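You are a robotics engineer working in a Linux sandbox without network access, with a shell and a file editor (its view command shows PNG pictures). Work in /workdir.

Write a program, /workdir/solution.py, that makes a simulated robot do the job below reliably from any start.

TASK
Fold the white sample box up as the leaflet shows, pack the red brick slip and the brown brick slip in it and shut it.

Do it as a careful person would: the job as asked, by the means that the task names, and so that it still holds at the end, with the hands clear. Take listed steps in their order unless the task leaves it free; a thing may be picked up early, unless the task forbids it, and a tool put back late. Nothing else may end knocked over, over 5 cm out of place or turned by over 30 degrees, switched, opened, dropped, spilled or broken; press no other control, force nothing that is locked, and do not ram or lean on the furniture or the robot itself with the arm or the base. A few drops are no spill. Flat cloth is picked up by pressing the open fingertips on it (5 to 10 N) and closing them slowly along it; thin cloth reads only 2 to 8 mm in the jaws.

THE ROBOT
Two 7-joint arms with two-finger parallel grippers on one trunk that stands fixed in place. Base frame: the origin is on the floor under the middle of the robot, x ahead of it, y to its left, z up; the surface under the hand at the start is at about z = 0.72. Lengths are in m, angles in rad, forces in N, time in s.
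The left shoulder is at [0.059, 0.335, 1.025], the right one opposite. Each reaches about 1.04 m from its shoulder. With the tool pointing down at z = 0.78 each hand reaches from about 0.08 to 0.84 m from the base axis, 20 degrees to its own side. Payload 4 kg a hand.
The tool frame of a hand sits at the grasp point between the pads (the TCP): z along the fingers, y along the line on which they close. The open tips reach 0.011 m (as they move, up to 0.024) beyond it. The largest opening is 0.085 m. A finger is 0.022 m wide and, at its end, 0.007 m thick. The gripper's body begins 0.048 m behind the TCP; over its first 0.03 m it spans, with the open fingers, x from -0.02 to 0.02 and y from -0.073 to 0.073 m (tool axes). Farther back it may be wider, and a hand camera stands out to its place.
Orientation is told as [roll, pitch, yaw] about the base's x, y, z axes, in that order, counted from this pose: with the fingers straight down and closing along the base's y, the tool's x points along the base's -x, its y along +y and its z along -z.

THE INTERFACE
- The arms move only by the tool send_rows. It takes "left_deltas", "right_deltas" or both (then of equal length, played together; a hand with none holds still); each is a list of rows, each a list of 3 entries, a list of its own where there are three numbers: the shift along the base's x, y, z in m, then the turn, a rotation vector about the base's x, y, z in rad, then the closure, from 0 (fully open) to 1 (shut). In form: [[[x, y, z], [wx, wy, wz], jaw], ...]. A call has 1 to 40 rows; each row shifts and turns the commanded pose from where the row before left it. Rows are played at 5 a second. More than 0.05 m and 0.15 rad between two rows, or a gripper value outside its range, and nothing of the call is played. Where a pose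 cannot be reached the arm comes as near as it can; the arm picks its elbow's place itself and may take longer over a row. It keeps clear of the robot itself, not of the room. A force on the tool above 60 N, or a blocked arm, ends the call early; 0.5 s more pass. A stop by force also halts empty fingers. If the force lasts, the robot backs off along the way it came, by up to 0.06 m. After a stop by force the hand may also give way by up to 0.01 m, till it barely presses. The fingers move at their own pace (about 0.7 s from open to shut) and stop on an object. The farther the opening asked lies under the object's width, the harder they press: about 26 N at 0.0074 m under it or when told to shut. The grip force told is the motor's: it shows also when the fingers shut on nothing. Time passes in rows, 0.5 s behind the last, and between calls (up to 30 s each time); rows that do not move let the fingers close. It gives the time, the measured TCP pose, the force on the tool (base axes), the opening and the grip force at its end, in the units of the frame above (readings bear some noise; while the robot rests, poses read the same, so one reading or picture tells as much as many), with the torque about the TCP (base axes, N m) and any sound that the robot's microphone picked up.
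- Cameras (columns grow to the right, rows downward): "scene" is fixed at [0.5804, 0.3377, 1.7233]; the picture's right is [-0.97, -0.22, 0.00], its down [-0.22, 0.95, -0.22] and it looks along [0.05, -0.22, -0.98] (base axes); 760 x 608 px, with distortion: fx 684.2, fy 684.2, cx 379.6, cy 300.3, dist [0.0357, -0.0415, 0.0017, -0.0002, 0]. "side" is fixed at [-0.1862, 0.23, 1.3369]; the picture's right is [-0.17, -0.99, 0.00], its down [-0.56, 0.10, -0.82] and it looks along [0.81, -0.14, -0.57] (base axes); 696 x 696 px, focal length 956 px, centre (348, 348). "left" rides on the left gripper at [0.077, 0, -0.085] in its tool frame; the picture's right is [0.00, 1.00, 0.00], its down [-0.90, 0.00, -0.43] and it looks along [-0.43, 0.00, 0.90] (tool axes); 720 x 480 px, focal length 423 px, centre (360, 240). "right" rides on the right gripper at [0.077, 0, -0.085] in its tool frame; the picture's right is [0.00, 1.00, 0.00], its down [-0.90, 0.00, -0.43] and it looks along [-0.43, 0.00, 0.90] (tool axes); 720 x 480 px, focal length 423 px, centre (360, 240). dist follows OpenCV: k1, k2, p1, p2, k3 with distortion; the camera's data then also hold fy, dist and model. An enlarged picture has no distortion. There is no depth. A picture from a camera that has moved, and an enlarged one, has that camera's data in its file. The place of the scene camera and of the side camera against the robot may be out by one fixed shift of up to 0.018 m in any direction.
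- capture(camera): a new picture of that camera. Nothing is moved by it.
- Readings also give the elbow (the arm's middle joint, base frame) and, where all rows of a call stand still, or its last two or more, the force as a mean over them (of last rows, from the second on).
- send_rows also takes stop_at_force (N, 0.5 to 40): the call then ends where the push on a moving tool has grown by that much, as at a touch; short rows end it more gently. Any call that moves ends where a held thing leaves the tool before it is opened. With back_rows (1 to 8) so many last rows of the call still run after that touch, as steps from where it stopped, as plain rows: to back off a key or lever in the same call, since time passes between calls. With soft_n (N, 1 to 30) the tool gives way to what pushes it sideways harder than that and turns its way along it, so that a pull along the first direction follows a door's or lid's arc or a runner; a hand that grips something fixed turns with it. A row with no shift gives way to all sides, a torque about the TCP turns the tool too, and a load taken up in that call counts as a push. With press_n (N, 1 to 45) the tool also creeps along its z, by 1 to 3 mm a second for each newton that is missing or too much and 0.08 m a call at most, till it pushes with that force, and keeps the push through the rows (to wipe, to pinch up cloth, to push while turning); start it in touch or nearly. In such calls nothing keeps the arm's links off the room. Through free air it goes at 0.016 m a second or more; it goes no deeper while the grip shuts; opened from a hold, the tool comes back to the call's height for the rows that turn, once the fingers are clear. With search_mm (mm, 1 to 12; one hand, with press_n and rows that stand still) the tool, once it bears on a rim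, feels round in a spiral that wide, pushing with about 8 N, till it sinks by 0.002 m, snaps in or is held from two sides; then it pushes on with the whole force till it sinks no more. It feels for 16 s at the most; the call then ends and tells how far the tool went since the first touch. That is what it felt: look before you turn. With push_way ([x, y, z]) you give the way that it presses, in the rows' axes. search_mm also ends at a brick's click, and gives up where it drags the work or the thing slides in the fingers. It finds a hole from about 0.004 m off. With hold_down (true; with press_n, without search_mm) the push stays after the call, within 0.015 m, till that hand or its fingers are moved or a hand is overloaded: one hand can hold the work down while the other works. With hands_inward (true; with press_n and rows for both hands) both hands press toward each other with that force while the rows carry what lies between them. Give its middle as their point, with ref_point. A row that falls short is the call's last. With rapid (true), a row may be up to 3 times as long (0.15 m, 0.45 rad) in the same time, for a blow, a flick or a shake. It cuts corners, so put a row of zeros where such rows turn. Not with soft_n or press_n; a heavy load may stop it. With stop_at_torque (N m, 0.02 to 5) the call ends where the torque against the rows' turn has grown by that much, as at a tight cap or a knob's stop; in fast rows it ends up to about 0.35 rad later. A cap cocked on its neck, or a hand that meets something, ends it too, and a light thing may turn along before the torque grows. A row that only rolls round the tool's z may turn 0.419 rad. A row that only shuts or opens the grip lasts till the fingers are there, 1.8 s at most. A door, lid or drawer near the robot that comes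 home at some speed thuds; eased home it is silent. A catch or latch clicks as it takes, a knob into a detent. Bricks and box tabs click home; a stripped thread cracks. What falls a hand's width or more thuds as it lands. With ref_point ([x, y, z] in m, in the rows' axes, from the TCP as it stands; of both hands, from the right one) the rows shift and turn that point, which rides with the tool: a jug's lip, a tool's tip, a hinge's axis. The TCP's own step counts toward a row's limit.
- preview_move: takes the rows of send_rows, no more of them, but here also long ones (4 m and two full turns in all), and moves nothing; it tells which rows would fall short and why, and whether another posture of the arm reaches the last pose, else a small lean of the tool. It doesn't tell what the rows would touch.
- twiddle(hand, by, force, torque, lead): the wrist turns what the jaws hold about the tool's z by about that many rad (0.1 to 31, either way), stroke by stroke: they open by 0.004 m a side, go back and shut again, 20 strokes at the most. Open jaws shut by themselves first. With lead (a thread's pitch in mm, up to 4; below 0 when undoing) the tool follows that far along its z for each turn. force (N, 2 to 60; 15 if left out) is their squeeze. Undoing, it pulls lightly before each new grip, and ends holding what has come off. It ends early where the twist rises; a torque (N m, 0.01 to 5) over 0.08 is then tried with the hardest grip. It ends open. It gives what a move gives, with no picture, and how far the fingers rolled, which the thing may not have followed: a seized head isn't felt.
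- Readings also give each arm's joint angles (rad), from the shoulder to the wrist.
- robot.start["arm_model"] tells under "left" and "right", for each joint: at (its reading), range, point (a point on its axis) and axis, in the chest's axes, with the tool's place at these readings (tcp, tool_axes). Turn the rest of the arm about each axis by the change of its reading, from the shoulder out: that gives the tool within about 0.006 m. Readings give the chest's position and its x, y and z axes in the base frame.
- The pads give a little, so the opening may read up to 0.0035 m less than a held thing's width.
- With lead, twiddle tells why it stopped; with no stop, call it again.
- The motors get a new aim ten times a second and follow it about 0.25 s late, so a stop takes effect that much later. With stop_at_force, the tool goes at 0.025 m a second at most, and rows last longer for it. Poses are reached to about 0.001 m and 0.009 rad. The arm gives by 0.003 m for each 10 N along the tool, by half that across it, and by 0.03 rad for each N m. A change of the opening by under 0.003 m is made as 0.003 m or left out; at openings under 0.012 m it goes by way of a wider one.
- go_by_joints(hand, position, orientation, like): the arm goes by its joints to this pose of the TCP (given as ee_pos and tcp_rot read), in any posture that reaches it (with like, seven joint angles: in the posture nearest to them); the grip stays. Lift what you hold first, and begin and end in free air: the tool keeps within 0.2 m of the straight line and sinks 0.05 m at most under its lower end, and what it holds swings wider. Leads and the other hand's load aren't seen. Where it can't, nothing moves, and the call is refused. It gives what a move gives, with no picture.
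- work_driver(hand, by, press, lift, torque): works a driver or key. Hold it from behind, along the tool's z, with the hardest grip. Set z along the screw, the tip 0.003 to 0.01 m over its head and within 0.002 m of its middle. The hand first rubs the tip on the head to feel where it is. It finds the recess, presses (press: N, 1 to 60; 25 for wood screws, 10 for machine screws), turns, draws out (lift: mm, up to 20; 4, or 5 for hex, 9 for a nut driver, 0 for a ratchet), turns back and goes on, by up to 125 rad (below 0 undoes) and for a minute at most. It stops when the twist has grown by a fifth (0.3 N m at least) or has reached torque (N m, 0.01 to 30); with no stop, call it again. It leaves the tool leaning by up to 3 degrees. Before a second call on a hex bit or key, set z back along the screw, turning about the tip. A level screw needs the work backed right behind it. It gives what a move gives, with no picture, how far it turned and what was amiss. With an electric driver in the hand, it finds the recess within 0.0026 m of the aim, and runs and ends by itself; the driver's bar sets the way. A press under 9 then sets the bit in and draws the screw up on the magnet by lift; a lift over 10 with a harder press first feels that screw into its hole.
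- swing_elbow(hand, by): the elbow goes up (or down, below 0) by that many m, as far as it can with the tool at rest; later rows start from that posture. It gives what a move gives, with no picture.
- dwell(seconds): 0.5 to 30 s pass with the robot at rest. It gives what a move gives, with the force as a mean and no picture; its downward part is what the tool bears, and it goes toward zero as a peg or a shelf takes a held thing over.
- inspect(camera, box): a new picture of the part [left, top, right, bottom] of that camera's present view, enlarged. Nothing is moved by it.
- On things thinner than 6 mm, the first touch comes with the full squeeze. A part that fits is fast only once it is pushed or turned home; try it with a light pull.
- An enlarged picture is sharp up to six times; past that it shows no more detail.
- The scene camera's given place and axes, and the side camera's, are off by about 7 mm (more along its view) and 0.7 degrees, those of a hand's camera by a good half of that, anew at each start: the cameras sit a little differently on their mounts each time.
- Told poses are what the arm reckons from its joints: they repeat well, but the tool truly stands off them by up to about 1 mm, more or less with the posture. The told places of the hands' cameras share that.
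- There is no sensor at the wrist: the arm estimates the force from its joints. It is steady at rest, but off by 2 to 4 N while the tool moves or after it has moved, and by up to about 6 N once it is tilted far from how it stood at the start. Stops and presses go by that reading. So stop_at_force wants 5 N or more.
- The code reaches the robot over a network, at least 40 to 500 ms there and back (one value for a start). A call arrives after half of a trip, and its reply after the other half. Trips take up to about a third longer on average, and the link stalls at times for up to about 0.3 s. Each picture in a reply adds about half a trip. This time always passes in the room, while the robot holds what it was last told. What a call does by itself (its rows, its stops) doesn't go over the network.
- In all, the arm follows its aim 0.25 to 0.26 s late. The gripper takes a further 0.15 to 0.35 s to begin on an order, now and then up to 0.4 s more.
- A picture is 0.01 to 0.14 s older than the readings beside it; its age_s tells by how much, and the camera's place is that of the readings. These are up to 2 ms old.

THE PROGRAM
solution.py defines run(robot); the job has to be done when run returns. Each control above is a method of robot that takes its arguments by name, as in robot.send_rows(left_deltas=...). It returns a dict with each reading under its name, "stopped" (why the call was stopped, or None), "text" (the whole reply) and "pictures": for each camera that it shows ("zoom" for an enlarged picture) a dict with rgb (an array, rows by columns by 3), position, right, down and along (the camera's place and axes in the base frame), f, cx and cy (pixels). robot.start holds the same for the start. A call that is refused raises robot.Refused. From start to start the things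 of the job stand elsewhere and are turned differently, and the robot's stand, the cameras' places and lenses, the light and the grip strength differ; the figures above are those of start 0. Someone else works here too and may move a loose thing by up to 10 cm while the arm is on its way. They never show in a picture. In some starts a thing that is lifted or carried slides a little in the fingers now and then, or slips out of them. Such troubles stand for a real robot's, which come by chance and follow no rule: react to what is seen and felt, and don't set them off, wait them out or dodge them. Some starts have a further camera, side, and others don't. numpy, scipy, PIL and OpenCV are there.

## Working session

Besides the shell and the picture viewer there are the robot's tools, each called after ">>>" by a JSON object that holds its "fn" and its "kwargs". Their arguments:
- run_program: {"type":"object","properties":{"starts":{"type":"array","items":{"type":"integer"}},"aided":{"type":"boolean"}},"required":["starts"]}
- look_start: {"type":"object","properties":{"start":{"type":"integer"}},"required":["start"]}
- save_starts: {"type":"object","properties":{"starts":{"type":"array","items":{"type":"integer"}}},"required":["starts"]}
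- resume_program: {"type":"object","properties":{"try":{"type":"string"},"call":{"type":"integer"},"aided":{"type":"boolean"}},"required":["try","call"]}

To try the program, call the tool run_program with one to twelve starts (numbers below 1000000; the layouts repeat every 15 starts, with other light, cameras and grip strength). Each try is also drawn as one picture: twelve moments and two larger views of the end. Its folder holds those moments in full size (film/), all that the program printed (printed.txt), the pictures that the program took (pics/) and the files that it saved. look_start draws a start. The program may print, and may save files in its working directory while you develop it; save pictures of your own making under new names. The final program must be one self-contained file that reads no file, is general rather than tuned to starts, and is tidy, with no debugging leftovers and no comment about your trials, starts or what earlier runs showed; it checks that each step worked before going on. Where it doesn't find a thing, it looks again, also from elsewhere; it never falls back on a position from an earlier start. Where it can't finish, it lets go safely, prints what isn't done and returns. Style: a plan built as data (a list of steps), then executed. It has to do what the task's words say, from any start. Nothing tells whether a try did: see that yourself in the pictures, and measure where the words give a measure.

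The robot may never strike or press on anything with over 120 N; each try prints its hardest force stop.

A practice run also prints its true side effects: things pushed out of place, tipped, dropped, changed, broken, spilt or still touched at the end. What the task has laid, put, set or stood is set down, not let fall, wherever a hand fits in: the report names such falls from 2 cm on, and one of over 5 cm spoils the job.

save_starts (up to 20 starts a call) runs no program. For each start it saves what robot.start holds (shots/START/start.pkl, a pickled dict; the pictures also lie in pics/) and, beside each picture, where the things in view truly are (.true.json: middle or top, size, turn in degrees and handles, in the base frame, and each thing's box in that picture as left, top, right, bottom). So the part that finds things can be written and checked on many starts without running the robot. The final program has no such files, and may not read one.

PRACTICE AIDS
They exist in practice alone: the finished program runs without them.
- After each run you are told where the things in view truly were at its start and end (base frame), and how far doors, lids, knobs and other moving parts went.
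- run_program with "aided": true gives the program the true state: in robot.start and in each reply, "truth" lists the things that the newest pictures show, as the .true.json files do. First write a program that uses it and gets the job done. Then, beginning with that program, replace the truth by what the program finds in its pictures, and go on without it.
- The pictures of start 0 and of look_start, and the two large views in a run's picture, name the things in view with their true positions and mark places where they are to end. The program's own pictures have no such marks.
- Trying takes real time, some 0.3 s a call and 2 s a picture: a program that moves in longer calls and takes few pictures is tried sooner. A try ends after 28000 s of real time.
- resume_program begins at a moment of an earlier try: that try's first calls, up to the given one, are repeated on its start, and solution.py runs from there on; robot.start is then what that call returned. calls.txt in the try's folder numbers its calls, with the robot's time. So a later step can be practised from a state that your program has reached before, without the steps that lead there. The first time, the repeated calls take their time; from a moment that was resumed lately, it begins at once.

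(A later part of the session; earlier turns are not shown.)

```bash
cd /workdir; for d in runs/056*; do echo $d; grep -v "^ #" $d/log.txt | cut -c1-170; done
```

```text
runs/056_start2
== find the things (call 0)
SURVEY t=16 box[596,158,-73] err[-1.1,0.2] 0.3  red[108,-260] e2 brown[199,-139] e2
  cams scene[-0.2,0.1,-1.6,-27.6,-7.2,-12.8] right[-0.1,0.0,-0.1,1.5,5.6,1.8] left[0.1,0.1,-0.5,2.7,-5.0,5.4] side[0.0,0.0,0.0,0.0,0.0,0.0]
== fold the left side up (call 8)
  share left [-140,0,2] [0,1,107] hold [25,0,10] [0,-32,-120] room 37
   share 0.82
LOOK t=46 box[596,156,-73] err[-1.6,1.2] 0.1 ls=83 lfe=-37 lbe=-37 red[107,-261] e3 brown[197,-141] e3
== fold the right side up (call 21)
  share right [140,0,2] [-5,-3,-73] hold [-25,0,10] [0,32,120] room 36
   share 0.62
LOOK t=71 box[595,157,-73] err[-2.4,0.8] 0.1 rs=85 rfe=-38 rbe=-38 red[109,-260] e3 brown[200,-141] e3
== fold the right back ear in (call 34)
  share left [117,65,11] [5,10,107] hold [-25,-20,10] [-36,-21,30] room 45
  [35] left hand out of reach, approached as far as the arm can: row 15 (row 15: joint 1 at its end (1 is at the shoulder); short by 0.018 m and 0.017 rad)
   share 0.62
LOOK t=81 box[595,157,-73] err[-2.3,0.8] 0.1  red[109,-260] e3 brown[200,-141] e3
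== fold the right back ear in (call 39)
  share left [117,65,11] [5,10,-73] hold [-25,-20,9] [-28,-16,30] room 36
  [40] left hand out of reach, approached as far as the arm can: row 22 (row 22: joint 1 at its end (1 is at the shoulder); short by 0.01 m and 0.122 rad)
   share 0.48
LOOK t=91 box[595,157,-73] err[0.0,0.0] 0.0  red[107,-259] e3 brown[198,-138] e2
== fold the right back ear in (call 44)
  share left [117,65,11] [5,10,-73] hold [-25,-20,9] [-28,-16,30] room 36
  [45] left hand out of reach, approached as far as the arm can: row 15 (row 15: joint 1 at its end (1 is at the shoulder); short by 0.014 m and 0.052 rad)
   share 0.49
LOOK t=100 box[595,157,-73] err[0.0,0.0] 0.0  red[107,-259] e3 brown[197,-138] e3
== fold the right back ear in (call 49)
  share left [117,65,11] [5,10,107] hold [-25,-20,10] [-36,-21,30] room 45
  [50] left hand out of reach, approached as far as the arm can: row 15 (row 15: joint 1 at its end (1 is at the shoulder); short by 0.015 m and 0.105 rad)
   share 0.52
LOOK t=111 box[595,157,-73] err[-2.1,0.3] 0.2  red[109,-260] e3 brown[199,-138] e2
runs/056_start4
== find the things (call 0)
SURVEY t=18 box[550,57,-53] err[0.5,1.9] 0.2  red[-30,-199] e5 brown[134,-155] e5
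  cams scene[-1.6,0.2,0.0,10.7,13.6,-12.3] right[0.9,-0.4,1.0,-6.6,-4.5,-5.2] left[-0.1,0.1,-0.0,0.1,4.0,9.7] side[0.0,0.0,0.0,0.0,0.0,0.0]
== fold the left side up (call 8)
  choose carry right [375,-38,725,0,0,-50] [525,-234,725,0,0,-20]
  [15] stopped in row 5 (right hand): the force on the tool changed by as much as was asked; the commanded pose now lies on the row's line, as far along as the tool got
  share left [-140,0,2] [4,4,127] hold [25,0,10] [16,-28,-30] room 38
   share 0.77
LOOK t=66 box[550,57,-53] err[0.6,1.7] 0.3 ls=82 lfe=-37 lbe=-37 red[215,-191] e8 brown[135,-155] e5
== fold the right side up (call 29)
  share right [140,0,2] [-16,-14,-53] hold [-25,0,8] [0,22,120] room 35
   share 0.58
LOOK t=93 box[549,58,-53] err[0.6,1.6] 0.0 rs=86 rfe=-39 rbe=-39 red[217,-188] e10 brown[137,-154] e5
== fold the right back ear in (call 42)
  share right [116,65,11] [-6,-5,-53] hold [-25,-20,8] [-19,11,120] room 34
   share 0.58
LOOK t=117 box[548,58,-53] err[0.9,2.3] 0.1 rs=81 rbe=82 red[217,-189] e10 brown[137,-154] e5
== fold the right front ear in (call 53)
  share right [113,-73,11] [-13,-10,-53] hold [-25,20,5] [-6,10,120] room 47
   share 0.58
LOOK t=137 box[548,58,-53] err[1.0,2.5] 0.3 rfe=80 red[216,-189] e10 brown[136,-155] e5
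== fold the left front ear in (call 64)
  share left [-118,-65,11] [-13,-10,-53] hold [25,20,8] [11,-19,-30] room 35
   share 0.51
LOOK t=162 box[548,57,-53] err[0.4,2.1] 0.2 lfe=80 red[216,-188] e10 brown[136,-154] e5
== fold the left back ear in (call 75)
  share left [-114,72,11] [13,10,-53] hold [25,-20,4] [0,-12,0] room 36
  [81] left hand out of reach, approached as far as the arm can: row 7 (row 7: joint 7 at its end (1 is at the shoulder); short by 0.005 m and 0.0 rad)
   share 0.51
LOOK t=177 box[542,52,-54] err[0.8,1.3] 0.3 lbe=-26 red[218,-179] e6 brown[139,-144] e5
== fold the left back ear in (call 85)
  share left [-113,73,11] [13,9,126] hold [25,-20,4] [0,-12,0] room 36
   share 0.55
LOOK t=199 box[541,52,-54] err[1.6,1.7] 0.5 ls=77 lbe=83 red[218,-179] e7 brown[138,-144] e5
== crease the front (call 96)
  share right [0,-167,0] [-1,-1,36] hold [-15,58,5] [10,6,90] room 43
   share 0.44
LOOK t=233 box[542,53,-54] err[0.0,0.0] 0.0 fw=21 wt=6 iw=75 red[221,-177] e7 brown[141,-142] e5
== roll the front over the ears and lock it (call 112)
  share right [30,-71,17] [7,-10,-54] hold [-60,-69,48] [-12,17,96] room 37
  share right [30,-71,17] [7,-10,-54] hold [0,45,5] [10,6,30] room 36
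   share 0.65
LOOK t=273 box[536,51,-54] err[1.0,2.4] 0.9 rs=86 ls=83 rfe=84 fw=51 wt=33 red[219,-176] e7 brown[140,-139] e6
== roll the front over the ears and lock it (call 131)
  share right [30,-71,17] [7,-10,-53] hold [-60,-69,48] [-13,17,97] room 37
  share right [30,-71,17] [7,-10,-53] hold [-15,25,6] [0,12,120] room 36
  [144] heard: click, click
   share 0.76
LOOK t=307 box[530,50,-53] err[1.7,2.1] 0.6 ls=88 rfe=90 lfe=90 fw=89 wt=80 iw=99 red[219,-173] e7 brown[140,-137] e4
== pack the red slip (call 148)
  choose carry right [529,-230,725,0,0,-20] [518,77,728,0,0,38]
  [153] stopped in row 5 (right hand): the held thing left the tool; the commanded pose is now the measured one
   share 0.74
LOOK t=322 box[530,50,-53] err[1.4,2.1] 0.6  red[-30,5] e307 brown[144,-140] e6
== pack the brown slip (call 158)
  choose carry right [510,-149,725,0,0,-18] [555,29,728,0,0,38]
  [162] stopped in row 5 (right hand): the held thing left the tool; the commanded pose is now the measured one
   share 0.74
LOOK t=338 box[530,50,-53] err[1.5,2.1] 0.6  red[-30,5] e308 brown[148,-151] e6
== pack the brown slip (call 168)
  choose carry left [504,-159,725,0,0,-18] [555,29,728,0,0,38]
   share 0.60
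LOOK t=355 box[530,50,-53] err[1.3,1.6] 0.5  red[-30,5] e317 brown[146,-155] e15
== pack the brown slip (call 177)
  choose carry left [498,-160,725,0,0,-20] [554,29,728,0,0,38]
  choose carry left [494,-174,725,0,0,-20] [554,29,728,0,0,38]
  [183] stopped in row 5 (left hand): the held thing left the tool; the commanded pose is now the measured one
   share 0.53
LOOK t=372 box[530,50,-53] err[-0.1,1.6] 0.1  red[-28,5] e327 brown[166,-172] e4
== pack the brown slip (call 188)
  choose carry left [494,-185,725,0,0,-198] [553,30,728,0,0,-143]
  [189] left hand out of reach, approached as far as the arm can: row 15 (row 15: joint 7 at its end (1 is at the shoulder); short by 0.011 m and 0.105 rad)
   share 0.52
LOOK t=384 box[530,50,-53] err[0.2,1.9] 0.3  red[-29,5] e327 brown[165,-173] e4
```

```bash
cd /workdir; sed -n '/== pack the red/,/== pack the brown slip (call 177/p' runs/056_start4/log.txt | cut -c1-150; ls runs/056_start4/pics | grep png | tail -22 | tr '\n' ' '; cat runs/056_start4/pics/000_right.json; sed -n 148,156p runs/056_start4/calls.txt | cut -c1-200
```

```text
== pack the red slip (call 148)
  choose carry right [529,-230,725,0,0,-20] [518,77,728,0,0,38]
 #149 t=311 travel:793 l[-346,125,200] F[1,-1,-0] w0 r[219,-174,90] F[1,0,1] w76 room 84
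 #151 t=313 carry:1196 l[-346,125,200] F[1,-1,-0] w0 r[219,-174,35] F[0,-1,0] w76 
 #152 t=315 carry:1197 l[-346,125,200] F[1,-1,-0] w0 r[220,-175,8] F[0,0,4] w50 
  [153] stopped in row 5 (right hand): the held thing left the tool; the commanded pose is now the measured one
 #153 t=317 carry:1201 l[-346,125,200] F[0,-1,-0] w0 r[192,-155,55] F[1,-1,-0] w34 
 #154 t=318 let_go:1406 l[-346,125,200] F[0,-1,0] w0 r[191,-154,55] F[-1,-1,2] w47 
 #155 t=320 let_go:1407 l[-346,125,200] F[0,-1,-0] w0 r[191,-155,110] F[2,-2,-1] w47 
 #156 t=322 travel:793 l[-57,151,210] F[1,-1,-1] w0 r[90,-68,210] F[1,-3,-1] w0 room 115
   share 0.74
LOOK t=322 box[530,50,-53] err[1.4,2.1] 0.6  red[-30,5] e307 brown[144,-140] e6
== pack the brown slip (call 158)
  choose carry right [510,-149,725,0,0,-18] [555,29,728,0,0,38]
 #159 t=326 travel:793 l[-345,124,200] F[1,0,-2] w0 r[144,-139,90] F[0,-2,2] w76 room 114
 #161 t=328 carry:1196 l[-345,124,200] F[1,0,-1] w0 r[144,-138,35] F[0,-2,1] w76 
  [162] stopped in row 5 (right hand): the held thing left the tool; the commanded pose is now the measured one
 #163 t=332 carry:1197 l[-346,125,201] F[1,1,-1] w0 r[143,-136,8] F[-1,-1,5] w24 
 #164 t=334 let_go:1406 l[-346,125,201] F[1,1,-1] w0 r[143,-137,6] F[-2,-1,4] w41 
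 #165 t=336 let_go:1407 l[-346,125,201] F[1,1,-1] w0 r[144,-138,75] F[-1,-3,-1] w37 
 #166 t=338 travel:793 l[-56,151,209] F[1,-1,-1] w0 r[89,-68,210] F[0,-2,-1] w0 room 115
   share 0.74
LOOK t=338 box[530,50,-53] err[1.5,2.1] 0.6  red[-30,5] e308 brown[148,-151] e6
== pack the brown slip (call 168)
  choose carry left [504,-159,725,0,0,-18] [555,29,728,0,0,38]
 #169 t=344 travel:793 l[149,-151,90] F[0,-1,0] w76 r[109,-417,290] F[0,0,0] w0 room 78
 #171 t=346 carry:1196 l[146,-155,36] F[1,0,-0] w76 r[109,-416,290] F[0,-1,0] w0 
 #172 t=348 carry:1197 l[148,-151,20] F[-5,4,19] w28 r[109,-416,290] F[0,-1,0] w0 
 #173 t=350 let_go:1406 l[149,-156,11] F[6,-1,6] w45 r[109,-416,290] F[0,-1,0] w0 
 #174 t=351 let_go:1407 l[146,-155,76] F[2,0,-2] w41 r[109,-416,290] F[0,-1,0] w0 
 #175 t=355 travel:793 l[-68,136,209] F[0,0,-1] w0 r[141,0,210] F[0,-2,-0] w0 room 77
   share 0.60
LOOK t=355 box[530,50,-53] err[1.3,1.6] 0.5  red[-30,5] e317 brown[146,-155] e15
== pack the brown slip (call 177)
141_left.png 158_left.png 159_right.png 162_right.png 163_left.png 177_left.png 178_right.png 181_right.png 188_left.png 189_right.png 191_right.png 199_left.png 200_right.png 202_left.png 209_left.png 210_right.png 212_left.png 214_left.png 221_left.png 222_right.png 227_left.png 228_right.png {"position": [0.4175, -0.2305, 1.1356], "right": [0.0035, 1.0, 0.003], "down": [0.9019, -0.0044, 0.4318], "along": [0.4318, 0.0012, -0.9019], "f": 423.2, "cx": 360.0, "cy": 240.0, "age_s": 0.043}148 307.8 s capture
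149 311.2 s send_rows
150 311.4 s capture
151 312.8 s send_rows
152 315.4 s send_rows
153 316.9 s send_rows
154 318.2 s send_rows
155 319.9 s send_rows
156 322.4 s send_rows
```

```bash
cd /workdir; ls; ls dev; wc -l dev/*.py
```

```text
dev
pics
runs
shots
solution.py
start0
v
b.sh
core.py
dbg.py
e1.py
e10.py
e2.py
e3.py
e4.py
e5.py
e6.py
e7.py
e8.py
e9.py
ex.py
eyes.py
fake.py
fitc.py
geo.py
job.py
job_054.bak
job_iwcrease.bak
job_wtcrease.bak
lib0.py
m.py
maps.py
model.py
model_054.bak
off.py
plan.py
poses.pkl
rp.py
see.py
sheet.py
steps.py
sw.py
t1.py
t2.py
top.py
truth.py
vis.py
   192 dev/core.py
    23 dev/dbg.py
     3 dev/e1.py
    10 dev/e10.py
     2 dev/e2.py
     6 dev/e3.py
     4 dev/e4.py
     4 dev/e5.py
    17 dev/e6.py
     9 dev/e7.py
     6 dev/e8.py
     6 dev/e9.py
    18 dev/ex.py
   244 dev/eyes.py
    20 dev/fake.py
    25 dev/fitc.py
    25 dev/geo.py
   515 dev/job.py
    50 dev/lib0.py
    11 dev/m.py
    14 dev/maps.py
   137 dev/model.py
    37 dev/off.py
    65 dev/plan.py
    21 dev/rp.py
   254 dev/see.py
    20 dev/sheet.py
    81 dev/steps.py
    20 dev/sw.py
    20 dev/t1.py
    18 dev/t2.py
    10 dev/top.py
    58 dev/truth.py
    16 dev/vis.py
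  1961 total
```

```bash
cd /workdir; cat dev/core.py dev/model.py
```

```text
import copy
import re

import numpy as np
import cv2
from scipy.optimize import least_squares
from scipy.spatial.transform import Rotation

HANDS = ("left", "right")
UP = np.array([0.0, 0.0, 1.0])


class Failed(Exception):
    """A step did not work out."""


def vec(*values):
    return np.array(values, float)


def unit(v):
    return v / np.maximum(np.linalg.norm(v, axis=-1, keepdims=True), 1e-9)


def heading(degrees):
    a = np.radians(degrees)
    return np.stack([np.cos(a), np.sin(a), np.zeros_like(a)], -1)


def turn(axis, degrees):
    return cv2.Rodrigues(np.asarray(axis, float) * np.radians(degrees))[0]


def wrap(degrees):
    return (degrees + 180.0) % 360.0 - 180.0


# ---------------------------------------------------------------- the hand
# A pose is [x, y, z, lean x, lean y, yaw, gap]: the point between the ends of the fingers, the way
# in which the hand leans from there, the side on which its camera stands, and the jaws' opening.

OPEN = 85.0
FINGER_WIDTH, FINGER_THICKNESS = 22.0, 7.0
JOINT_STIFFNESS = vec(875, 875, 875, 875, 330, 330, 330)


def finger_length(gap):
    """How far the fingers end beyond the TCP; they swing on links as they open."""
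    return np.sqrt(57.15 ** 2 - (np.asarray(gap) / 2 - 4.9) ** 2) * 0.964 - 31.3


def tool_axes(pose):
    pose = np.asarray(pose, float)
    flat = pose.reshape(-1, 7)
    x = heading(flat[:, 5])
    upright = np.stack([x, np.cross(-UP, x), np.broadcast_to(-UP, x.shape)], -1)
    lean = np.radians(np.stack([-flat[:, 4], flat[:, 3], 0 * flat[:, 3]], -1))
    return (Rotation.from_rotvec(lean).as_matrix() @ upright).reshape(pose.shape[:-1] + (3, 3))


def pose_of(point, axes, near, gap):
    """The pose with these tool axes whose yaw is the nearest to a given one."""
    lean = unit(-axes[:2, 2]) * np.degrees(np.arccos(np.clip(-axes[2, 2], -1, 1)))
    x = Rotation.from_rotvec(np.radians([lean[1], -lean[0], 0])).apply(axes[:, 0])
    return np.r_[point, lean, near + wrap(np.degrees(np.arctan2(x[1], x[0])) - near), gap]


def swung(pose, centre, rotation):
    return pose_of(centre + rotation @ (pose[:3] - centre), rotation @ tool_axes(pose), pose[5], pose[6])


def tcp_of(pose):
    return pose[..., :3] - tool_axes(pose)[..., 2] * finger_length(pose[..., 6:7])


def tip_corners(pose):
    """Corners of the end of the shut fingers, from the pose's point."""
    corners = vec(*[(i * FINGER_WIDTH / 2, j * FINGER_THICKNESS, 0) for i in (-1, 1) for j in (-1, 1)])
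    return corners @ tool_axes(pose).T


def placed(pose, point):
    return np.r_[point, pose[3:]]


def shifted(pose, by):
    return placed(pose, pose[:3] + by)


def gapped(pose, gap):
    return np.r_[pose[:6], gap]


class Arms:
    """Moves the hands along lists of poses and keeps what they last read."""

    def __init__(self, robot):
        self.robot = robot
        self.reply = robot.start
        self.aim, self.clicks = {}, 0
        self.settle(*HANDS)

    def pose(self, hand):
        axes = Rotation.from_euler("xyz", self.reply[hand + "_tcp_rot"]).as_matrix() @ np.diag([-1.0, 1.0, -1.0])
        tcp = 1000 * vec(*self.reply[hand + "_ee_pos"])
        gap = self.aim[hand][6] if hand in self.aim else min(self.width(hand), OPEN)
        roll = np.degrees(self.reply[hand + "_joint angles"][6])
        near = self.aim[hand][5] if hand in self.aim else (-roll if hand == "left" else roll)
        return pose_of(tcp + axes[:, 2] * finger_length(gap), axes, near, gap)

    def force(self, hand):
        return vec(*self.reply[hand + "_contact_force"])

    def width(self, hand):
        return 1000 * self.reply[hand + "_width"]

    def give(self, hand):
        """How far the finger ends yield to a force on them, in mm per N."""
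        model = self.robot.start["arm_model"][hand]
        points, axes = np.array(model["point"] + [model["tcp"]]), unit(np.array(model["axis"]))
        for i, change in enumerate(vec(*self.reply[hand + "_joint angles"]) - model["at"]):
            rotation = turn(axes[i], np.degrees(change))
            points[i + 1:] = (points[i + 1:] - points[i]) @ rotation.T + points[i]
            axes[i + 1:] = axes[i + 1:] @ rotation.T
        along = tool_axes(self.aim[hand])[:, 2]
        levers = np.cross(axes, points[7] + along * finger_length(0) / 1000 - points[:7])
        return 1000 * levers.T @ (levers / JOINT_STIFFNESS[:, None]) + 0.25 * np.outer(along, along)

    def settle(self, *hands):
        """Counts further moves from where the hands stand."""
        for hand in hands:
            self.aim[hand] = self.pose(hand)

    @staticmethod
    def samples(start, ways, step):
        """The poses at the rows' ends; both hands come to their next goals together."""
        poses = {hand: [start[hand]] for hand in ways}
        for goals in zip(*ways.values()):
            legs = [(poses[hand][-1], goal) for hand, goal in zip(ways, goals)]
            length = max(np.linalg.norm(tcp_of(b) - tcp_of(a)) for a, b in legs)
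            angle = max(np.linalg.norm((b - a)[3:5]) + abs(b[5] - a[5]) for a, b in legs)
            count = int(np.ceil(max(length / step, angle / 8.3, 1e-3)))
            for hand, (a, b) in zip(ways, legs):
                poses[hand] += [a + (b - a) * (i + 1) / count for i in range(count)]
        return {hand: np.array(p) for hand, p in poses.items()}

    @staticmethod
    def rows(poses):
        axes = tool_axes(poses)
        shifts = np.diff(tcp_of(poses), axis=0) / 1000
        turns = Rotation.from_matrix(axes[1:] @ axes[:-1].transpose(0, 2, 1)).as_rotvec()
        jaws = np.clip(1 - poses[1:, 6] / OPEN, 0, 1)
        return [[s.tolist(), t.tolist(), float(j)] for s, t, j in zip(shifts, turns, jaws)]

    def move(self, ways, step=40.0, insist=3, **options):
        """Plays the ways of one hand or both, to their ends or to a touch that was asked for.

        insist: how often to go on where card has only slipped along between the jaws.
        """
        poses = self.samples(self.aim, ways, step)
        count = max(len(p) for p in poses.values())
        for first in range(0, count - 1, 40):
            part = {hand: p[first:first + 41] for hand, p in poses.items()}
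            self.reply = self.robot.send_rows(**{h + "_deltas": self.rows(p) for h, p in part.items()}, **options)
            self.aim.update({hand: p[-1] for hand, p in part.items()})
            self.clicks += self.reply["text"].count("click")
            stop = self.reply["stopped"] or ""
            if stop or "as far as the arm can" in self.reply["text"]:
                aim, row = dict(self.aim), re.search(r"row (\d+)", stop)
                self.settle(*(HANDS if stop else ways))
                if "stop_at_force" in options:
                    return
                if not insist or "left the tool" not in stop:
                    raise Failed(stop or "a hand could not get there")
                done = min(first + int(row.group(1)) if row else first + 40, count - 1)
                rest = {h: list(poses[h][done:]) if h in poses else [aim[h]] * (count - done) for h in HANDS}
                return self.move(rest, step * 1.01, insist - 1, **options)

    def balls(self, camera):
        """Centres and radii of balls that cover what a camera may see of the hands and arms as they stand."""
        balls = []
        for hand in HANDS:
            pose = self.pose(hand)
            centres = posture(hand, pose)[0][:len(BALLS)]
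            if hand == camera:
                fingers = np.c_[centres, BALLS[:, 3] + 3][:2 * len(FINGER_BALLS)]
                balls += [fingers, (fingers[2:] + fingers[:-2]) / 2, fingers[:2] + np.r_[tool_axes(pose) @ (6, 0, 8), -5]]
                continue
            elbow = 1000 * vec(*self.reply[hand + "_elbow"])
            arm = np.vstack([np.linspace(centres[WRIST_BALL], elbow, 7), np.linspace(elbow, SHOULDERS[hand], 9)])
            balls += [np.c_[centres, BALLS[:, 3] + 4], np.c_[arm, [62] * len(arm)]]
        return np.vstack(balls)


# ---------------------------------------------------------------- the things
# The box's frame: origin on the table under the middle of the floor, y toward the lid, x to the right.
# Each panel: its parent, the way out from its hinge, the hinge's distance that way, its flat outline.

TABLE = 720.0
CARD = 3.0
CREASE = 250.0


def mirrored(outline):
    return [(-x, y) for x, y in reversed(outline)]


def symmetric(half):
    return half + mirrored(half)


SIDE = [(81.5, -70.6), (121, -70.6), (121, 70.6), (81.5, 70.6)]
FRONT_EAR = [(84.5, -70.6), (84.5, -120), (109.5, -120), (119, -99.5), (119, -70.6)]
BACK_EAR = [(84.5, 70.6), (119, 70.6), (119, 95.5), (109, 116.2), (84.5, 116.2)]
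WING = [(77.2, 118.5), (84, 120.4), (93, 128), (101.4, 140), (107.3, 152), (107.3, 232.3), (77.2, 243.8)]
PANELS = {
    "floor": (None, None, None, symmetric([(81.5, -74), (81.5, 74)])),
    "right side": ("floor", (1, 0), 81.5, SIDE),
    "left side": ("floor", (-1, 0), 81.5, mirrored(SIDE)),
    "right front ear": ("right side", (0, -1), 70.6, FRONT_EAR),
    "left front ear": ("left side", (0, -1), 70.6, mirrored(FRONT_EAR)),
    "right back ear": ("right side", (0, 1), 70.6, BACK_EAR),
    "left back ear": ("left side", (0, 1), 70.6, mirrored(BACK_EAR)),
    "front wall": ("floor", (0, -1), 74.0, symmetric([(83.5, -113.3), (83.5, -74)])),
    "wall top": ("front wall", (0, -1), 113.3, symmetric([(79, -120), (79, -113.3)])),
    "inner wall": ("wall top", (0, -1), 120.0,
                   symmetric([(28, -156.5), (30, -159.5), (59, -159.5), (61, -156.5), (76, -156.5), (79, -120)])),
    "back wall": ("floor", (0, 1), 74.0, symmetric([(81.5, 74), (81.5, 113.2)])),
    "lid": ("back wall", (0, 1), 113.2, symmetric([(77.2, 113.2), (77.2, 251.2)])),
    "right lid wing": ("lid", (1, 0), 77.2, WING),
    "left lid wing": ("lid", (-1, 0), 77.2, mirrored(WING)),
    "lid flap": ("lid", (0, 1), 251.2, symmetric([(71, 251.2), (60, 281)])),
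}


def along_outline(outline, spacing):
    """Points spread along a closed outline, and the outward normals there."""
    corners = np.array(outline, float)
    points, normals = [], []
    for a, b in zip(corners, np.roll(corners, -1, 0)):
        count = max(int(np.linalg.norm(b - a) / spacing + 0.5), 1)
        points += [a + (b - a) * (i + 0.5) / count for i in range(count)]
        normals += [unit(vec(b[1] - a[1], a[0] - b[0]))] * count
    return np.array(points), np.array(normals)


class Thing:
    """Something made of slabs, each a rotation, a shift, a flat outline and a thickness."""

    def __init__(self, origin, yaw):
        self.origin, self.yaw = np.array(origin, float), float(yaw)

    def moved(self, x, y, yaw=0.0):
        thing = copy.deepcopy(self)
        thing.origin, thing.yaw = self.origin + (x, y, 0), self.yaw + yaw
        return thing

    def way(self, x, y, z=0.0):
        return turn(UP, self.yaw) @ vec(x, y, z)

    def at(self, x, y, z=0.0):
        return self.origin + self.way(x, y, z)

    def local(self, points):
        return (points - self.origin) @ turn(UP, self.yaw)

    def solids(self):
        """The corners of each slab."""
        return [np.array([(x, y, z) for x, y in outline for z in (-thickness / 2, thickness / 2)]) @ rotation.T + shift
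                for rotation, shift, outline, thickness in self.slabs()]

    def edges(self):
        """Points along the upper edges of all slabs."""
        return np.vstack([along_outline(outline, 14)[0] @ rotation[:, :2].T + shift + UP * thickness / 2
                          for rotation, shift, outline, thickness in self.slabs()])

    def standing(self):
        points = self.edges()
        return points[points[:, 2] > TABLE + 9.5]


class Slip(Thing):
    LENGTH, WIDTH, HEIGHT = 92.0, 50.0, 20.0

    def slabs(self):
        outline = symmetric([(self.LENGTH / 2, -self.WIDTH / 2), (self.LENGTH / 2, self.WIDTH / 2)])
        return [(turn(UP, self.yaw), self.origin + UP * self.HEIGHT / 2, outline, self.HEIGHT)]


class Leaflet(Thing):
    """Its origin is the middle of its foot; it faces along its -y and leans back."""
    WIDTH, SLOPE, LEAN = 420.0, 293.0, 25.0

    def slabs(self):
        rotation = turn(UP, self.yaw) @ turn((1, 0, 0), 90 - self.LEAN)
        return [(rotation, self.origin, symmetric([(self.WIDTH / 2, 0), (self.WIDTH / 2, self.SLOPE)]), 1.0)]

    def distance(self, points):
        """From its face and from all that is behind it."""
        x, up, ahead = np.moveaxis((points - self.origin) @ self.slabs()[0][0], -1, 0)
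        return np.linalg.norm(np.maximum([abs(x) - self.WIDTH / 2, up - self.SLOPE, ahead], 0), axis=0)


class Box(Thing):
    """Where the box lies and how far each panel is folded."""

    def __init__(self, origin, yaw, angles=None):
        super().__init__(origin, yaw)
        self.angles = {**dict.fromkeys(PANELS, 0.0), **(angles or {})}

    def folded(self, angles):
        return Box(self.origin, self.yaw, {**self.angles, **angles})

    def frames(self):
        """For each panel the rotation and shift that take its flat points (z = 0 in mid-card) into the room."""
        frames = {"floor": (turn(UP, self.yaw), self.origin + UP * CARD / 2)}
        for name, (parent, out, distance, _) in PANELS.items():
            if parent:
                rotation, shift = frames[parent]
                hinge, fold = vec(*out, 0) * distance, turn((out[1], -out[0], 0), self.angles[name])
                frames[name] = rotation @ fold, shift + rotation @ (hinge - fold @ hinge)
        return frames

    def on(self, name, points, height=0.0):
        rotation, shift = self.frames()[name]
        return np.asarray(points, float) @ rotation[:, :2].T + rotation[:, 2] * height + shift

    def slabs(self):
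        return [(*frame, PANELS[name][3], CARD) for name, frame in self.frames().items()]
```

```bash
cd /workdir; cat dev/plan.py dev/see.py
```

```text
# ---------------------------------------------------------------- room for the arms
# Balls that cover a hand, as x, y, z from the TCP and radius; those off the middle in y move with the jaws.

SHOULDERS = {"left": vec(59, 335, 1025), "right": vec(59, -335, 1025)}
UPPER_ARM, FOREARM, WRIST = 421.0, 314.0, 309.5
FINGER_BALLS = [(0, 4, 12, 12), (0, 6, -6, 13), (0, 16, -26, 17), (0, 34, -44, 17), (0, 48, -62, 17)]
BODY_BALLS = [(0, 0, -62, 30), (0, 0, -95, 44), (0, 0, -135, 46), (0, 0, -180, 48), (0, 0, -225, 48), (0, 0, -268, 50),
              (0, 0, -310, 54), (80, 0, -90, 27), (55, 0, -108, 18), (56, 26, -165, 26), (56, -26, -165, 26),
              (-50, 0, -105, 22), (-50, 0, -125, 22)]
BALLS = np.array([(x, s * y, z, r) for x, y, z, r in FINGER_BALLS for s in (1, -1)] + BODY_BALLS, float)
SPREAD = np.array([s * k for k in (0.5, 0.5, 0.45, 0.28, 0.12) for s in (1, -1)] + [0] * len(BODY_BALLS))
WRIST_BALL = 2 * len(FINGER_BALLS) + 6
RADII = np.r_[BALLS[:, 3], [50] * 4]


def posture(hand, poses):
    """For each pose: the centres of the balls that cover hand and forearm, and the arm's ease there (below 0: none)."""
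    axes, tcp = tool_axes(poses), tcp_of(poses)
    along = axes[..., 2]
    wrist = tcp - WRIST * along
    line = wrist - SHOULDERS[hand]
    span = np.linalg.norm(line, axis=-1, keepdims=True)
    ahead = np.clip((span ** 2 + UPPER_ARM ** 2 - FOREARM ** 2) / (2 * span), 0, UPPER_ARM)
    rise = unit(UP - unit(line) * unit(line)[..., 2:])
    elbow = SHOULDERS[hand] + unit(line) * ahead + rise * np.sqrt(UPPER_ARM ** 2 - ahead ** 2)
    forearm = unit(wrist - elbow)
    bend = np.degrees(np.arccos(np.clip((forearm * along).sum(-1), -1, 1)))
    knuckle = np.cross(unit(line), rise)
    hinge = unit(np.cross(along, forearm) + 0.25 * knuckle * np.sign((np.cross(along, forearm) * knuckle).sum(-1, keepdims=True)))
    hinge *= np.sign((hinge * knuckle).sum(-1, keepdims=True))
    roll = np.degrees(np.arctan2((hinge * axes[..., 0]).sum(-1), (hinge * axes[..., 1]).sum(-1)))
    twist = poses[..., 5] - np.degrees(np.arctan2(line[..., 1], line[..., 0]))
    ease = np.min([(712 - span[..., 0]) / 2, span[..., 0] - 330, 106 - bend, 158 - abs(roll), 165 - abs(twist)], 0)
    local = BALLS[:, :3] + SPREAD[:, None] * vec(0, 1, 0) * poses[..., None, 6:7]
    balls = tcp[..., None, :] + np.einsum("...ij,...kj->...ki", axes, local)
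    arm = wrist[..., None, :] + (elbow - wrist)[..., None, :] * vec(0.2, 0.45, 0.7, 1)[:, None]
    return np.concatenate([balls, arm], -2), ease


def distances(a, b):
    """Between all points of a and all of b, over their last but one axes."""
    squares = (a * a).sum(-1)[..., :, None] + (b * b).sum(-1)[..., None, :] - 2 * a @ np.swapaxes(b, -1, -2)
    return np.sqrt(np.maximum(squares, 0))


def room_between(balls, others):
    return (distances(balls, others) - RADII[:, None] - RADII).min((-1, -2))


def room_from(points, balls, skip=0):
    if not len(points):
        return np.full(balls.shape[:-2], 999.0)
    return (distances(balls[..., skip:, :], points).min(-1) - RADII[skip:]).min(-1)


def stances(leans, yaws, gap=0.0):
    """Poses without a place, for all leans and all yaws and their full turns."""
    yaws = [wrap(yaw) + more for yaw in yaws for more in (-360, 0, 360) if abs(wrap(yaw) + more) < 215]
    return np.array([(0, 0, 0, lean[0], lean[1], yaw, gap) for lean in leans for yaw in yaws], float)


def leans_around(sizes, count=12):
    return [size * heading(a) for size in sizes for a in (np.arange(count) * 360.0 / count if size else [0.0])]


# ---------------------------------------------------------------- seeing

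class Camera:
    """How far a camera is out on its mount (degrees and mm, in its axes), and how it shows card and table."""

    def __init__(self, doubt):
        self.error, self.doubt, self.hues = np.zeros(6), np.repeat(doubt, 3), None


class View:
    def __init__(self, camera, picture, balls=()):
        self.camera = camera
        self.mount = np.array([picture[key] for key in ("right", "down", "along")]), 1000 * vec(*picture["position"])
        self.focal, self.centre = vec(picture["f"], picture.get("fy", picture["f"])), vec(picture["cx"], picture["cy"]) - 0.5
        self.dist = np.zeros(5) if picture.get("dist") is None else picture["dist"]
        light = np.log(cv2.GaussianBlur(np.float32(picture["rgb"][..., :3]), (0, 0), 0.8) + 4)
        self.hue, self.light = light[..., 0] - light[..., 2], light.mean(-1)
        self.hue[self.covered(np.reshape(balls, (-1, 4))) | (self.light < np.percentile(self.light, 90) - 2)] = np.nan

    def covered(self, balls):
        """The pixels behind these balls."""
        height, width = self.hue.shape
        pixels = np.stack(np.meshgrid(np.arange(1.5, width, 4), np.arange(1.5, height, 4)), -1)
        rays = unit(np.dstack([(pixels - self.centre) / self.focal, np.ones(pixels.shape[:2])])) @ self.axes
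        lines = balls[:, :3] - self.eye
        spans = (lines ** 2).sum(1) - balls[:, 3] ** 2
        mask = (rays @ lines[spans > 0].T > np.sqrt(spans[spans > 0])).any(-1)
        return cv2.resize(np.uint8(mask), (width, height), interpolation=cv2.INTER_NEAREST) > 0

    @property
    def axes(self):
        return turn(self.camera.error[:3], 1) @ self.mount[0]

    @property
    def eye(self):
        return self.mount[1] + self.camera.error[3:] @ self.mount[0]

    @property
    def tan(self):
        """For each pixel: 0 on card, 1 on the table, more on the slips, not a number where the robot is."""
        card, table = self.camera.hues
        return (self.hue - np.float32(card)) / np.float32(table - card)

    def project(self, points):
        seen = (points - self.eye) @ self.axes.T
        x, y = np.moveaxis(np.clip(seen[..., :2] / np.maximum(seen[..., 2:], 1), -50, 50), -1, 0)
        k1, k2, p1, p2, k3 = self.dist
        r = np.minimum(x * x + y * y, 1)
        gain = 1 + r * (k1 + r * (k2 + r * k3))
        bent = [x * gain + 2 * p1 * x * y + p2 * (r + 2 * x * x), y * gain + 2 * p2 * x * y + p1 * (r + 2 * y * y)]
        return self.centre + self.focal * np.stack(bent, -1)

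    def shadow(self, points):
        """Where points seem to lie on the table."""
        return self.eye + (points - self.eye) * (TABLE - self.eye[2]) / (points[..., 2:] - self.eye[2])


def sample(image, pixels):
    return cv2.remap(image, np.float32(pixels), None, cv2.INTER_LINEAR, borderValue=np.nan)


class Grid:
    """Square cells on the table around a point."""

    def __init__(self, centre, reach, cell):
        self.cell, self.half = cell, int(reach / cell)
        self.corner = centre[:2] - self.half * cell
        x, y = np.meshgrid(*(self.corner[:, None] + cell * np.arange(2 * self.half + 1)))
        self.points = np.stack([x, y, np.full_like(x, TABLE)], -1)

    def index(self, points):
        return (points[..., :2] - self.corner) / self.cell

    def filled(self, solids):
        mask = np.zeros(self.points.shape[:2], np.uint8)
        for corners in solids:
            cv2.fillConvexPoly(mask, cv2.convexHull(np.int32(16 * self.index(corners))), 1, shift=4)
        return mask


def search(view, feature, thing, reach, yaws, cell, band=4):
    """Slides and turns a thing's silhouette to where a feature drops most from inside to outside of it."""
    size = max(np.linalg.norm(view.shadow(corners) - thing.origin, axis=1).max() for corners in thing.solids())
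    stencil, field = Grid(thing.origin, 1.15 * size + 3 * band * cell, cell), Grid(thing.origin, reach + 1.15 * size, cell)
    plan = feature(field.points)
    known, plan = np.float32(np.isfinite(plan)), np.float32(np.nan_to_num(plan))
    inner = slice(field.half - int(reach / cell), field.half + int(reach / cell) + 1)
    best = (-np.inf, thing)
    for yaw in yaws:
        mask = np.float32(stencil.filled([view.shadow(corners) for corners in thing.moved(0, 0, yaw).solids()]))
        rim, score = mask - cv2.GaussianBlur(mask, (0, 0), band), 0
        for side in (1, -1):
            kernel = np.maximum(side * rim, 0) / np.maximum(side * rim, 0).sum()
            total, weight = (cv2.filter2D(image, -1, kernel, borderType=cv2.BORDER_CONSTANT)[inner, inner] for image in (plan, known))
            score = score + side * (total + 0.5 * (1 - weight))
        place = field.points[inner, inner].reshape(-1, 3)[score.argmax()]
        best = max(best, (score.max(), thing.moved(*(place - thing.origin)[:2], yaw)), key=lambda found: found[0])
    return best


def hits(eye, points, slabs):
    """How far along each sight line (1: at its point) the nearest slab lies."""
    nearest = np.full(len(points), np.inf)
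    for rotation, shift, outline, thickness in slabs:
        start, way = (eye - shift) @ rotation, (points - eye) @ rotation
        corners = cv2.convexHull(np.float32(outline))[:, 0]
        normals = np.pad((np.roll(corners, -1, 0) - corners)[:, ::-1] * (1, -1), ((0, 0), (0, 1)))
        limits = np.r_[(normals[:, :2] * corners).sum(1), thickness / 2, thickness / 2]
        normals = np.vstack([normals, UP, -UP])
        speed = way @ normals.T + 1e-9
        steps = (limits - normals @ start) / speed
        enter, leave = np.where(speed < 0, steps, 0).max(1), np.where(speed > 0, steps, np.inf).min(1)
        nearest = np.where(enter < leave, np.minimum(enter, nearest), nearest)
    return nearest


def silhouette(view, thing, spacing=7):
    """Points of a thing's outline against the table, and a step along the outline and one outward from each."""
    slabs, parts = thing.slabs(), []
    for rotation, shift, outline, thickness in slabs:
        points, out = (part @ rotation[:, :2].T for part in along_outline(outline, spacing))
        sight = view.eye - points - shift
        face = np.sign(sight @ rotation[:, 2]) * -np.sign((sight * out).sum(1))
        up = face[:, None] * rotation[:, 2]
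        along = np.cross(rotation[:, 2], out)
        away = unit(np.cross(along, sight))
        parts.append((points + shift + up * thickness / 2, along, away * np.sign((away * (out + up)).sum(1, keepdims=True))))
    points, along, away = map(np.vstack, zip(*parts))
    free = np.all([np.isinf(hits(view.eye, points + step * away, slabs)) for step in (0.5, 4)], 0)
    return points[free], along[free], away[free]


def match(view, feature, thing, reach):
    """Points of a thing's outline, the pixels where a feature drops near them, their normals, and which were seen."""
    points, along, away = silhouette(view, thing)
    pixels = view.project(points)
    tangent, normal = view.project(points + along) - pixels, view.project(points + away) - pixels
    span = max(int(reach * np.median(np.linalg.norm(normal, axis=1))), 2)
    across = unit(tangent[:, ::-1] * (1, -1))
    normal = across * np.sign((across * normal).sum(1, keepdims=True))
    steps = np.arange(-span - 3, span + 4)
    lines = pixels[:, None] + normal[:, None] * steps[:, None]
    profile = np.mean([sample(feature, lines + side * tangent[:, None]) for side in np.linspace(-2.5, 2.5, 5)], 0)
    drop = np.nan_to_num(profile[:, :-4] + profile[:, 1:-3] - profile[:, 3:-1] - profile[:, 4:]) / 2
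    peak = 1 + (drop[:, 1:-1] * (1 - 0.3 * abs(steps[3:-3]) / span)).argmax(1)
    before, top, after = (drop[np.arange(len(drop)), peak + i] for i in (-1, 0, 1))
    offset = steps[peak + 2] + np.clip((after - before) / np.maximum(2 * (2 * top - before - after), 1e-6), -1, 1)
    seen = np.isfinite(profile[:, span:span + 7]).all(1)
    found = seen & (top > 0.4)
    return points[found], (pixels + normal * offset[:, None])[found], normal[found], seen.sum()


def fit(views, feature, thing, reaches, cameras=()):
    """Shifts and turns a thing, and corrects the cameras, till its outline lies on the edges that the views show.

    Gives the thing, and the share of its outline in view that lies on an edge.
    """
    features = [feature(view) for view in views]
    for reach in reaches:
        matches = [match(view, image, thing, reach) for view, image in zip(views, features)]

        def misfit(values):
            for camera, error in zip(cameras, values[3:].reshape(-1, 6)):
                camera.error = error.copy()
            rotation, misses = turn(UP, values[2]), []
            for view, (points, pixels, normals, _) in zip(views, matches):
                points = (points - thing.origin) @ rotation.T + thing.origin + (*values[:2], 0)
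                size = np.linalg.norm(points - view.eye, axis=1) / view.focal[0]
                misses.append(((view.project(points) - pixels) * normals).sum(1) * size)
            return np.concatenate(misses + [values[:3] / 50] + [camera.error / camera.doubt / 2 for camera in cameras])

        start = np.concatenate([np.zeros(3)] + [camera.error for camera in cameras])
        values = least_squares(misfit, start, loss="cauchy", f_scale=max(reach / 5, 0.6), max_nfev=12).x
        misses = misfit(values)[:sum(len(points) for points, *_ in matches)]
        thing = thing.moved(*values[:3])
    return thing, (abs(misses) < 2).sum() / max(sum(seen for *_, seen in matches), 12)


def cardness(view):
    return np.clip(1 - view.tan, 0, 1)


def on_table(view, image):
    return lambda points: sample(image, view.project(points))


def guess_hues(view):
    """Of the two most common hues before the robot, card has the cooler and the table the warmer."""
    hues = on_table(view, view.hue)(Grid(vec(550, 50), 350, 5).points)
    hues = hues[np.isfinite(hues)]
    pair = np.percentile(hues, (10, 85))
    for _ in range(8):
        pair = [np.median(hues[hues < np.mean(pair)]), np.median(hues[hues >= np.mean(pair)])]
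    view.camera.hues = pair


def learn_hues(view, box):
    """Takes the hue of card from within the box's outline, and that of the table from around it."""
    points, _, away = silhouette(view, box)
    card, table = (sample(view.hue, view.project(points + step * away)[None]) for step in (-14, 14))
    card = np.nanmedian(card)
    view.camera.hues = card, np.median(table[table > (card + np.nanpercentile(table, 70)) / 2])


def find_box(view, box, reach, yaws):
    """Card differs from the table in hue, and from the floor beyond the table in brightness."""
    wood = view.light[view.tan > 0.6]
    bright = np.clip((view.light - (np.median(wood) if len(wood) else 0)) / 0.35, 0, 1)
    feature = on_table(view, cardness(view) * np.float32(0.4 + 0.6 * bright))
    _, box = search(view, feature, box, reach, yaws, 5)
    return search(view, feature, box, 12, range(-4, 5), 2.5)


def find_slip(view, colour, near, reach):
    tan = view.tan
    image = np.clip((tan - 1.7) / 0.5, 0, 1) if colour == "red" else np.clip((tan - 0.95) / 0.36, 0, 1.5) * (tan < 2)
    _, slip = search(view, on_table(view, image), Slip(near, 0), reach, range(-90, 90, 10), 4, 2)
    return search(view, on_table(view, image), slip, 9, range(-8, 9, 2), 1.5)


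class Table:
    """What a view from above tells of the table around the flat box."""

    def __init__(self, view, box):
        self.grid = grid = Grid(vec(600, 50), 600, 3)
        tan = on_table(view, view.tan)(grid.points)
        wood = cv2.morphologyEx(np.uint8(tan > 0.62), cv2.MORPH_OPEN, np.ones((3, 3)))
        card = cv2.dilate(grid.filled(box.solids()), np.ones((5, 5)))
        _, parts = cv2.connectedComponents(wood | card)
        wood &= parts == np.median(parts[card > 0])
        top = cv2.fillConvexPoly(0 * wood, cv2.convexHull(cv2.findNonZero(wood)), 1)
        self.inside = cv2.distanceTransform(top, cv2.DIST_L2, 5) * grid.cell
        self.other = top & ~wood & ~card & np.isfinite(tan)
        self.clear = cv2.distanceTransform(1 - (self.other & (self.inside > 9)), cv2.DIST_L2, 5) * grid.cell
        self.plan = np.where((self.inside > 6) & (card == 0), np.clip(1 - tan, 0, 1), np.nan).astype(np.float32)
        self.leaflet = self.find_leaflet(view, box)

    def read(self, image, points, beyond=0.0):
        cells = np.float32(self.grid.index(points)).reshape(len(points), -1, 2)
        return cv2.remap(image, cells, None, cv2.INTER_LINEAR, borderValue=beyond).reshape(points.shape[:-1])

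    def find_leaflet(self, view, box):
        _, parts, sizes, _ = cv2.connectedComponentsWithStats(cv2.erode(self.other, np.ones((9, 9))))
        if len(sizes) < 2 or sizes[1:, 4].max() * self.grid.cell ** 2 < 8000:
            return None
        paper = self.grid.points[parts == 1 + sizes[1:, 4].argmax()]
        nearest = paper[np.argsort(np.linalg.norm(paper - box.origin, axis=1))[:len(paper) // 3]].mean(0)
        away = nearest - box.origin
        leaflet = Leaflet(nearest, np.degrees(np.arctan2(away[1], away[0])) - 90)
        for reach, yaws, cell in ((200, range(-64, 65, 8), 10), (60, range(-12, 13, 3), 6), (24, range(-3, 4), 4)):
            _, leaflet = search(view, lambda points: self.read(self.plan, points, np.nan), leaflet, reach, yaws, cell, 3)
        return leaflet
```

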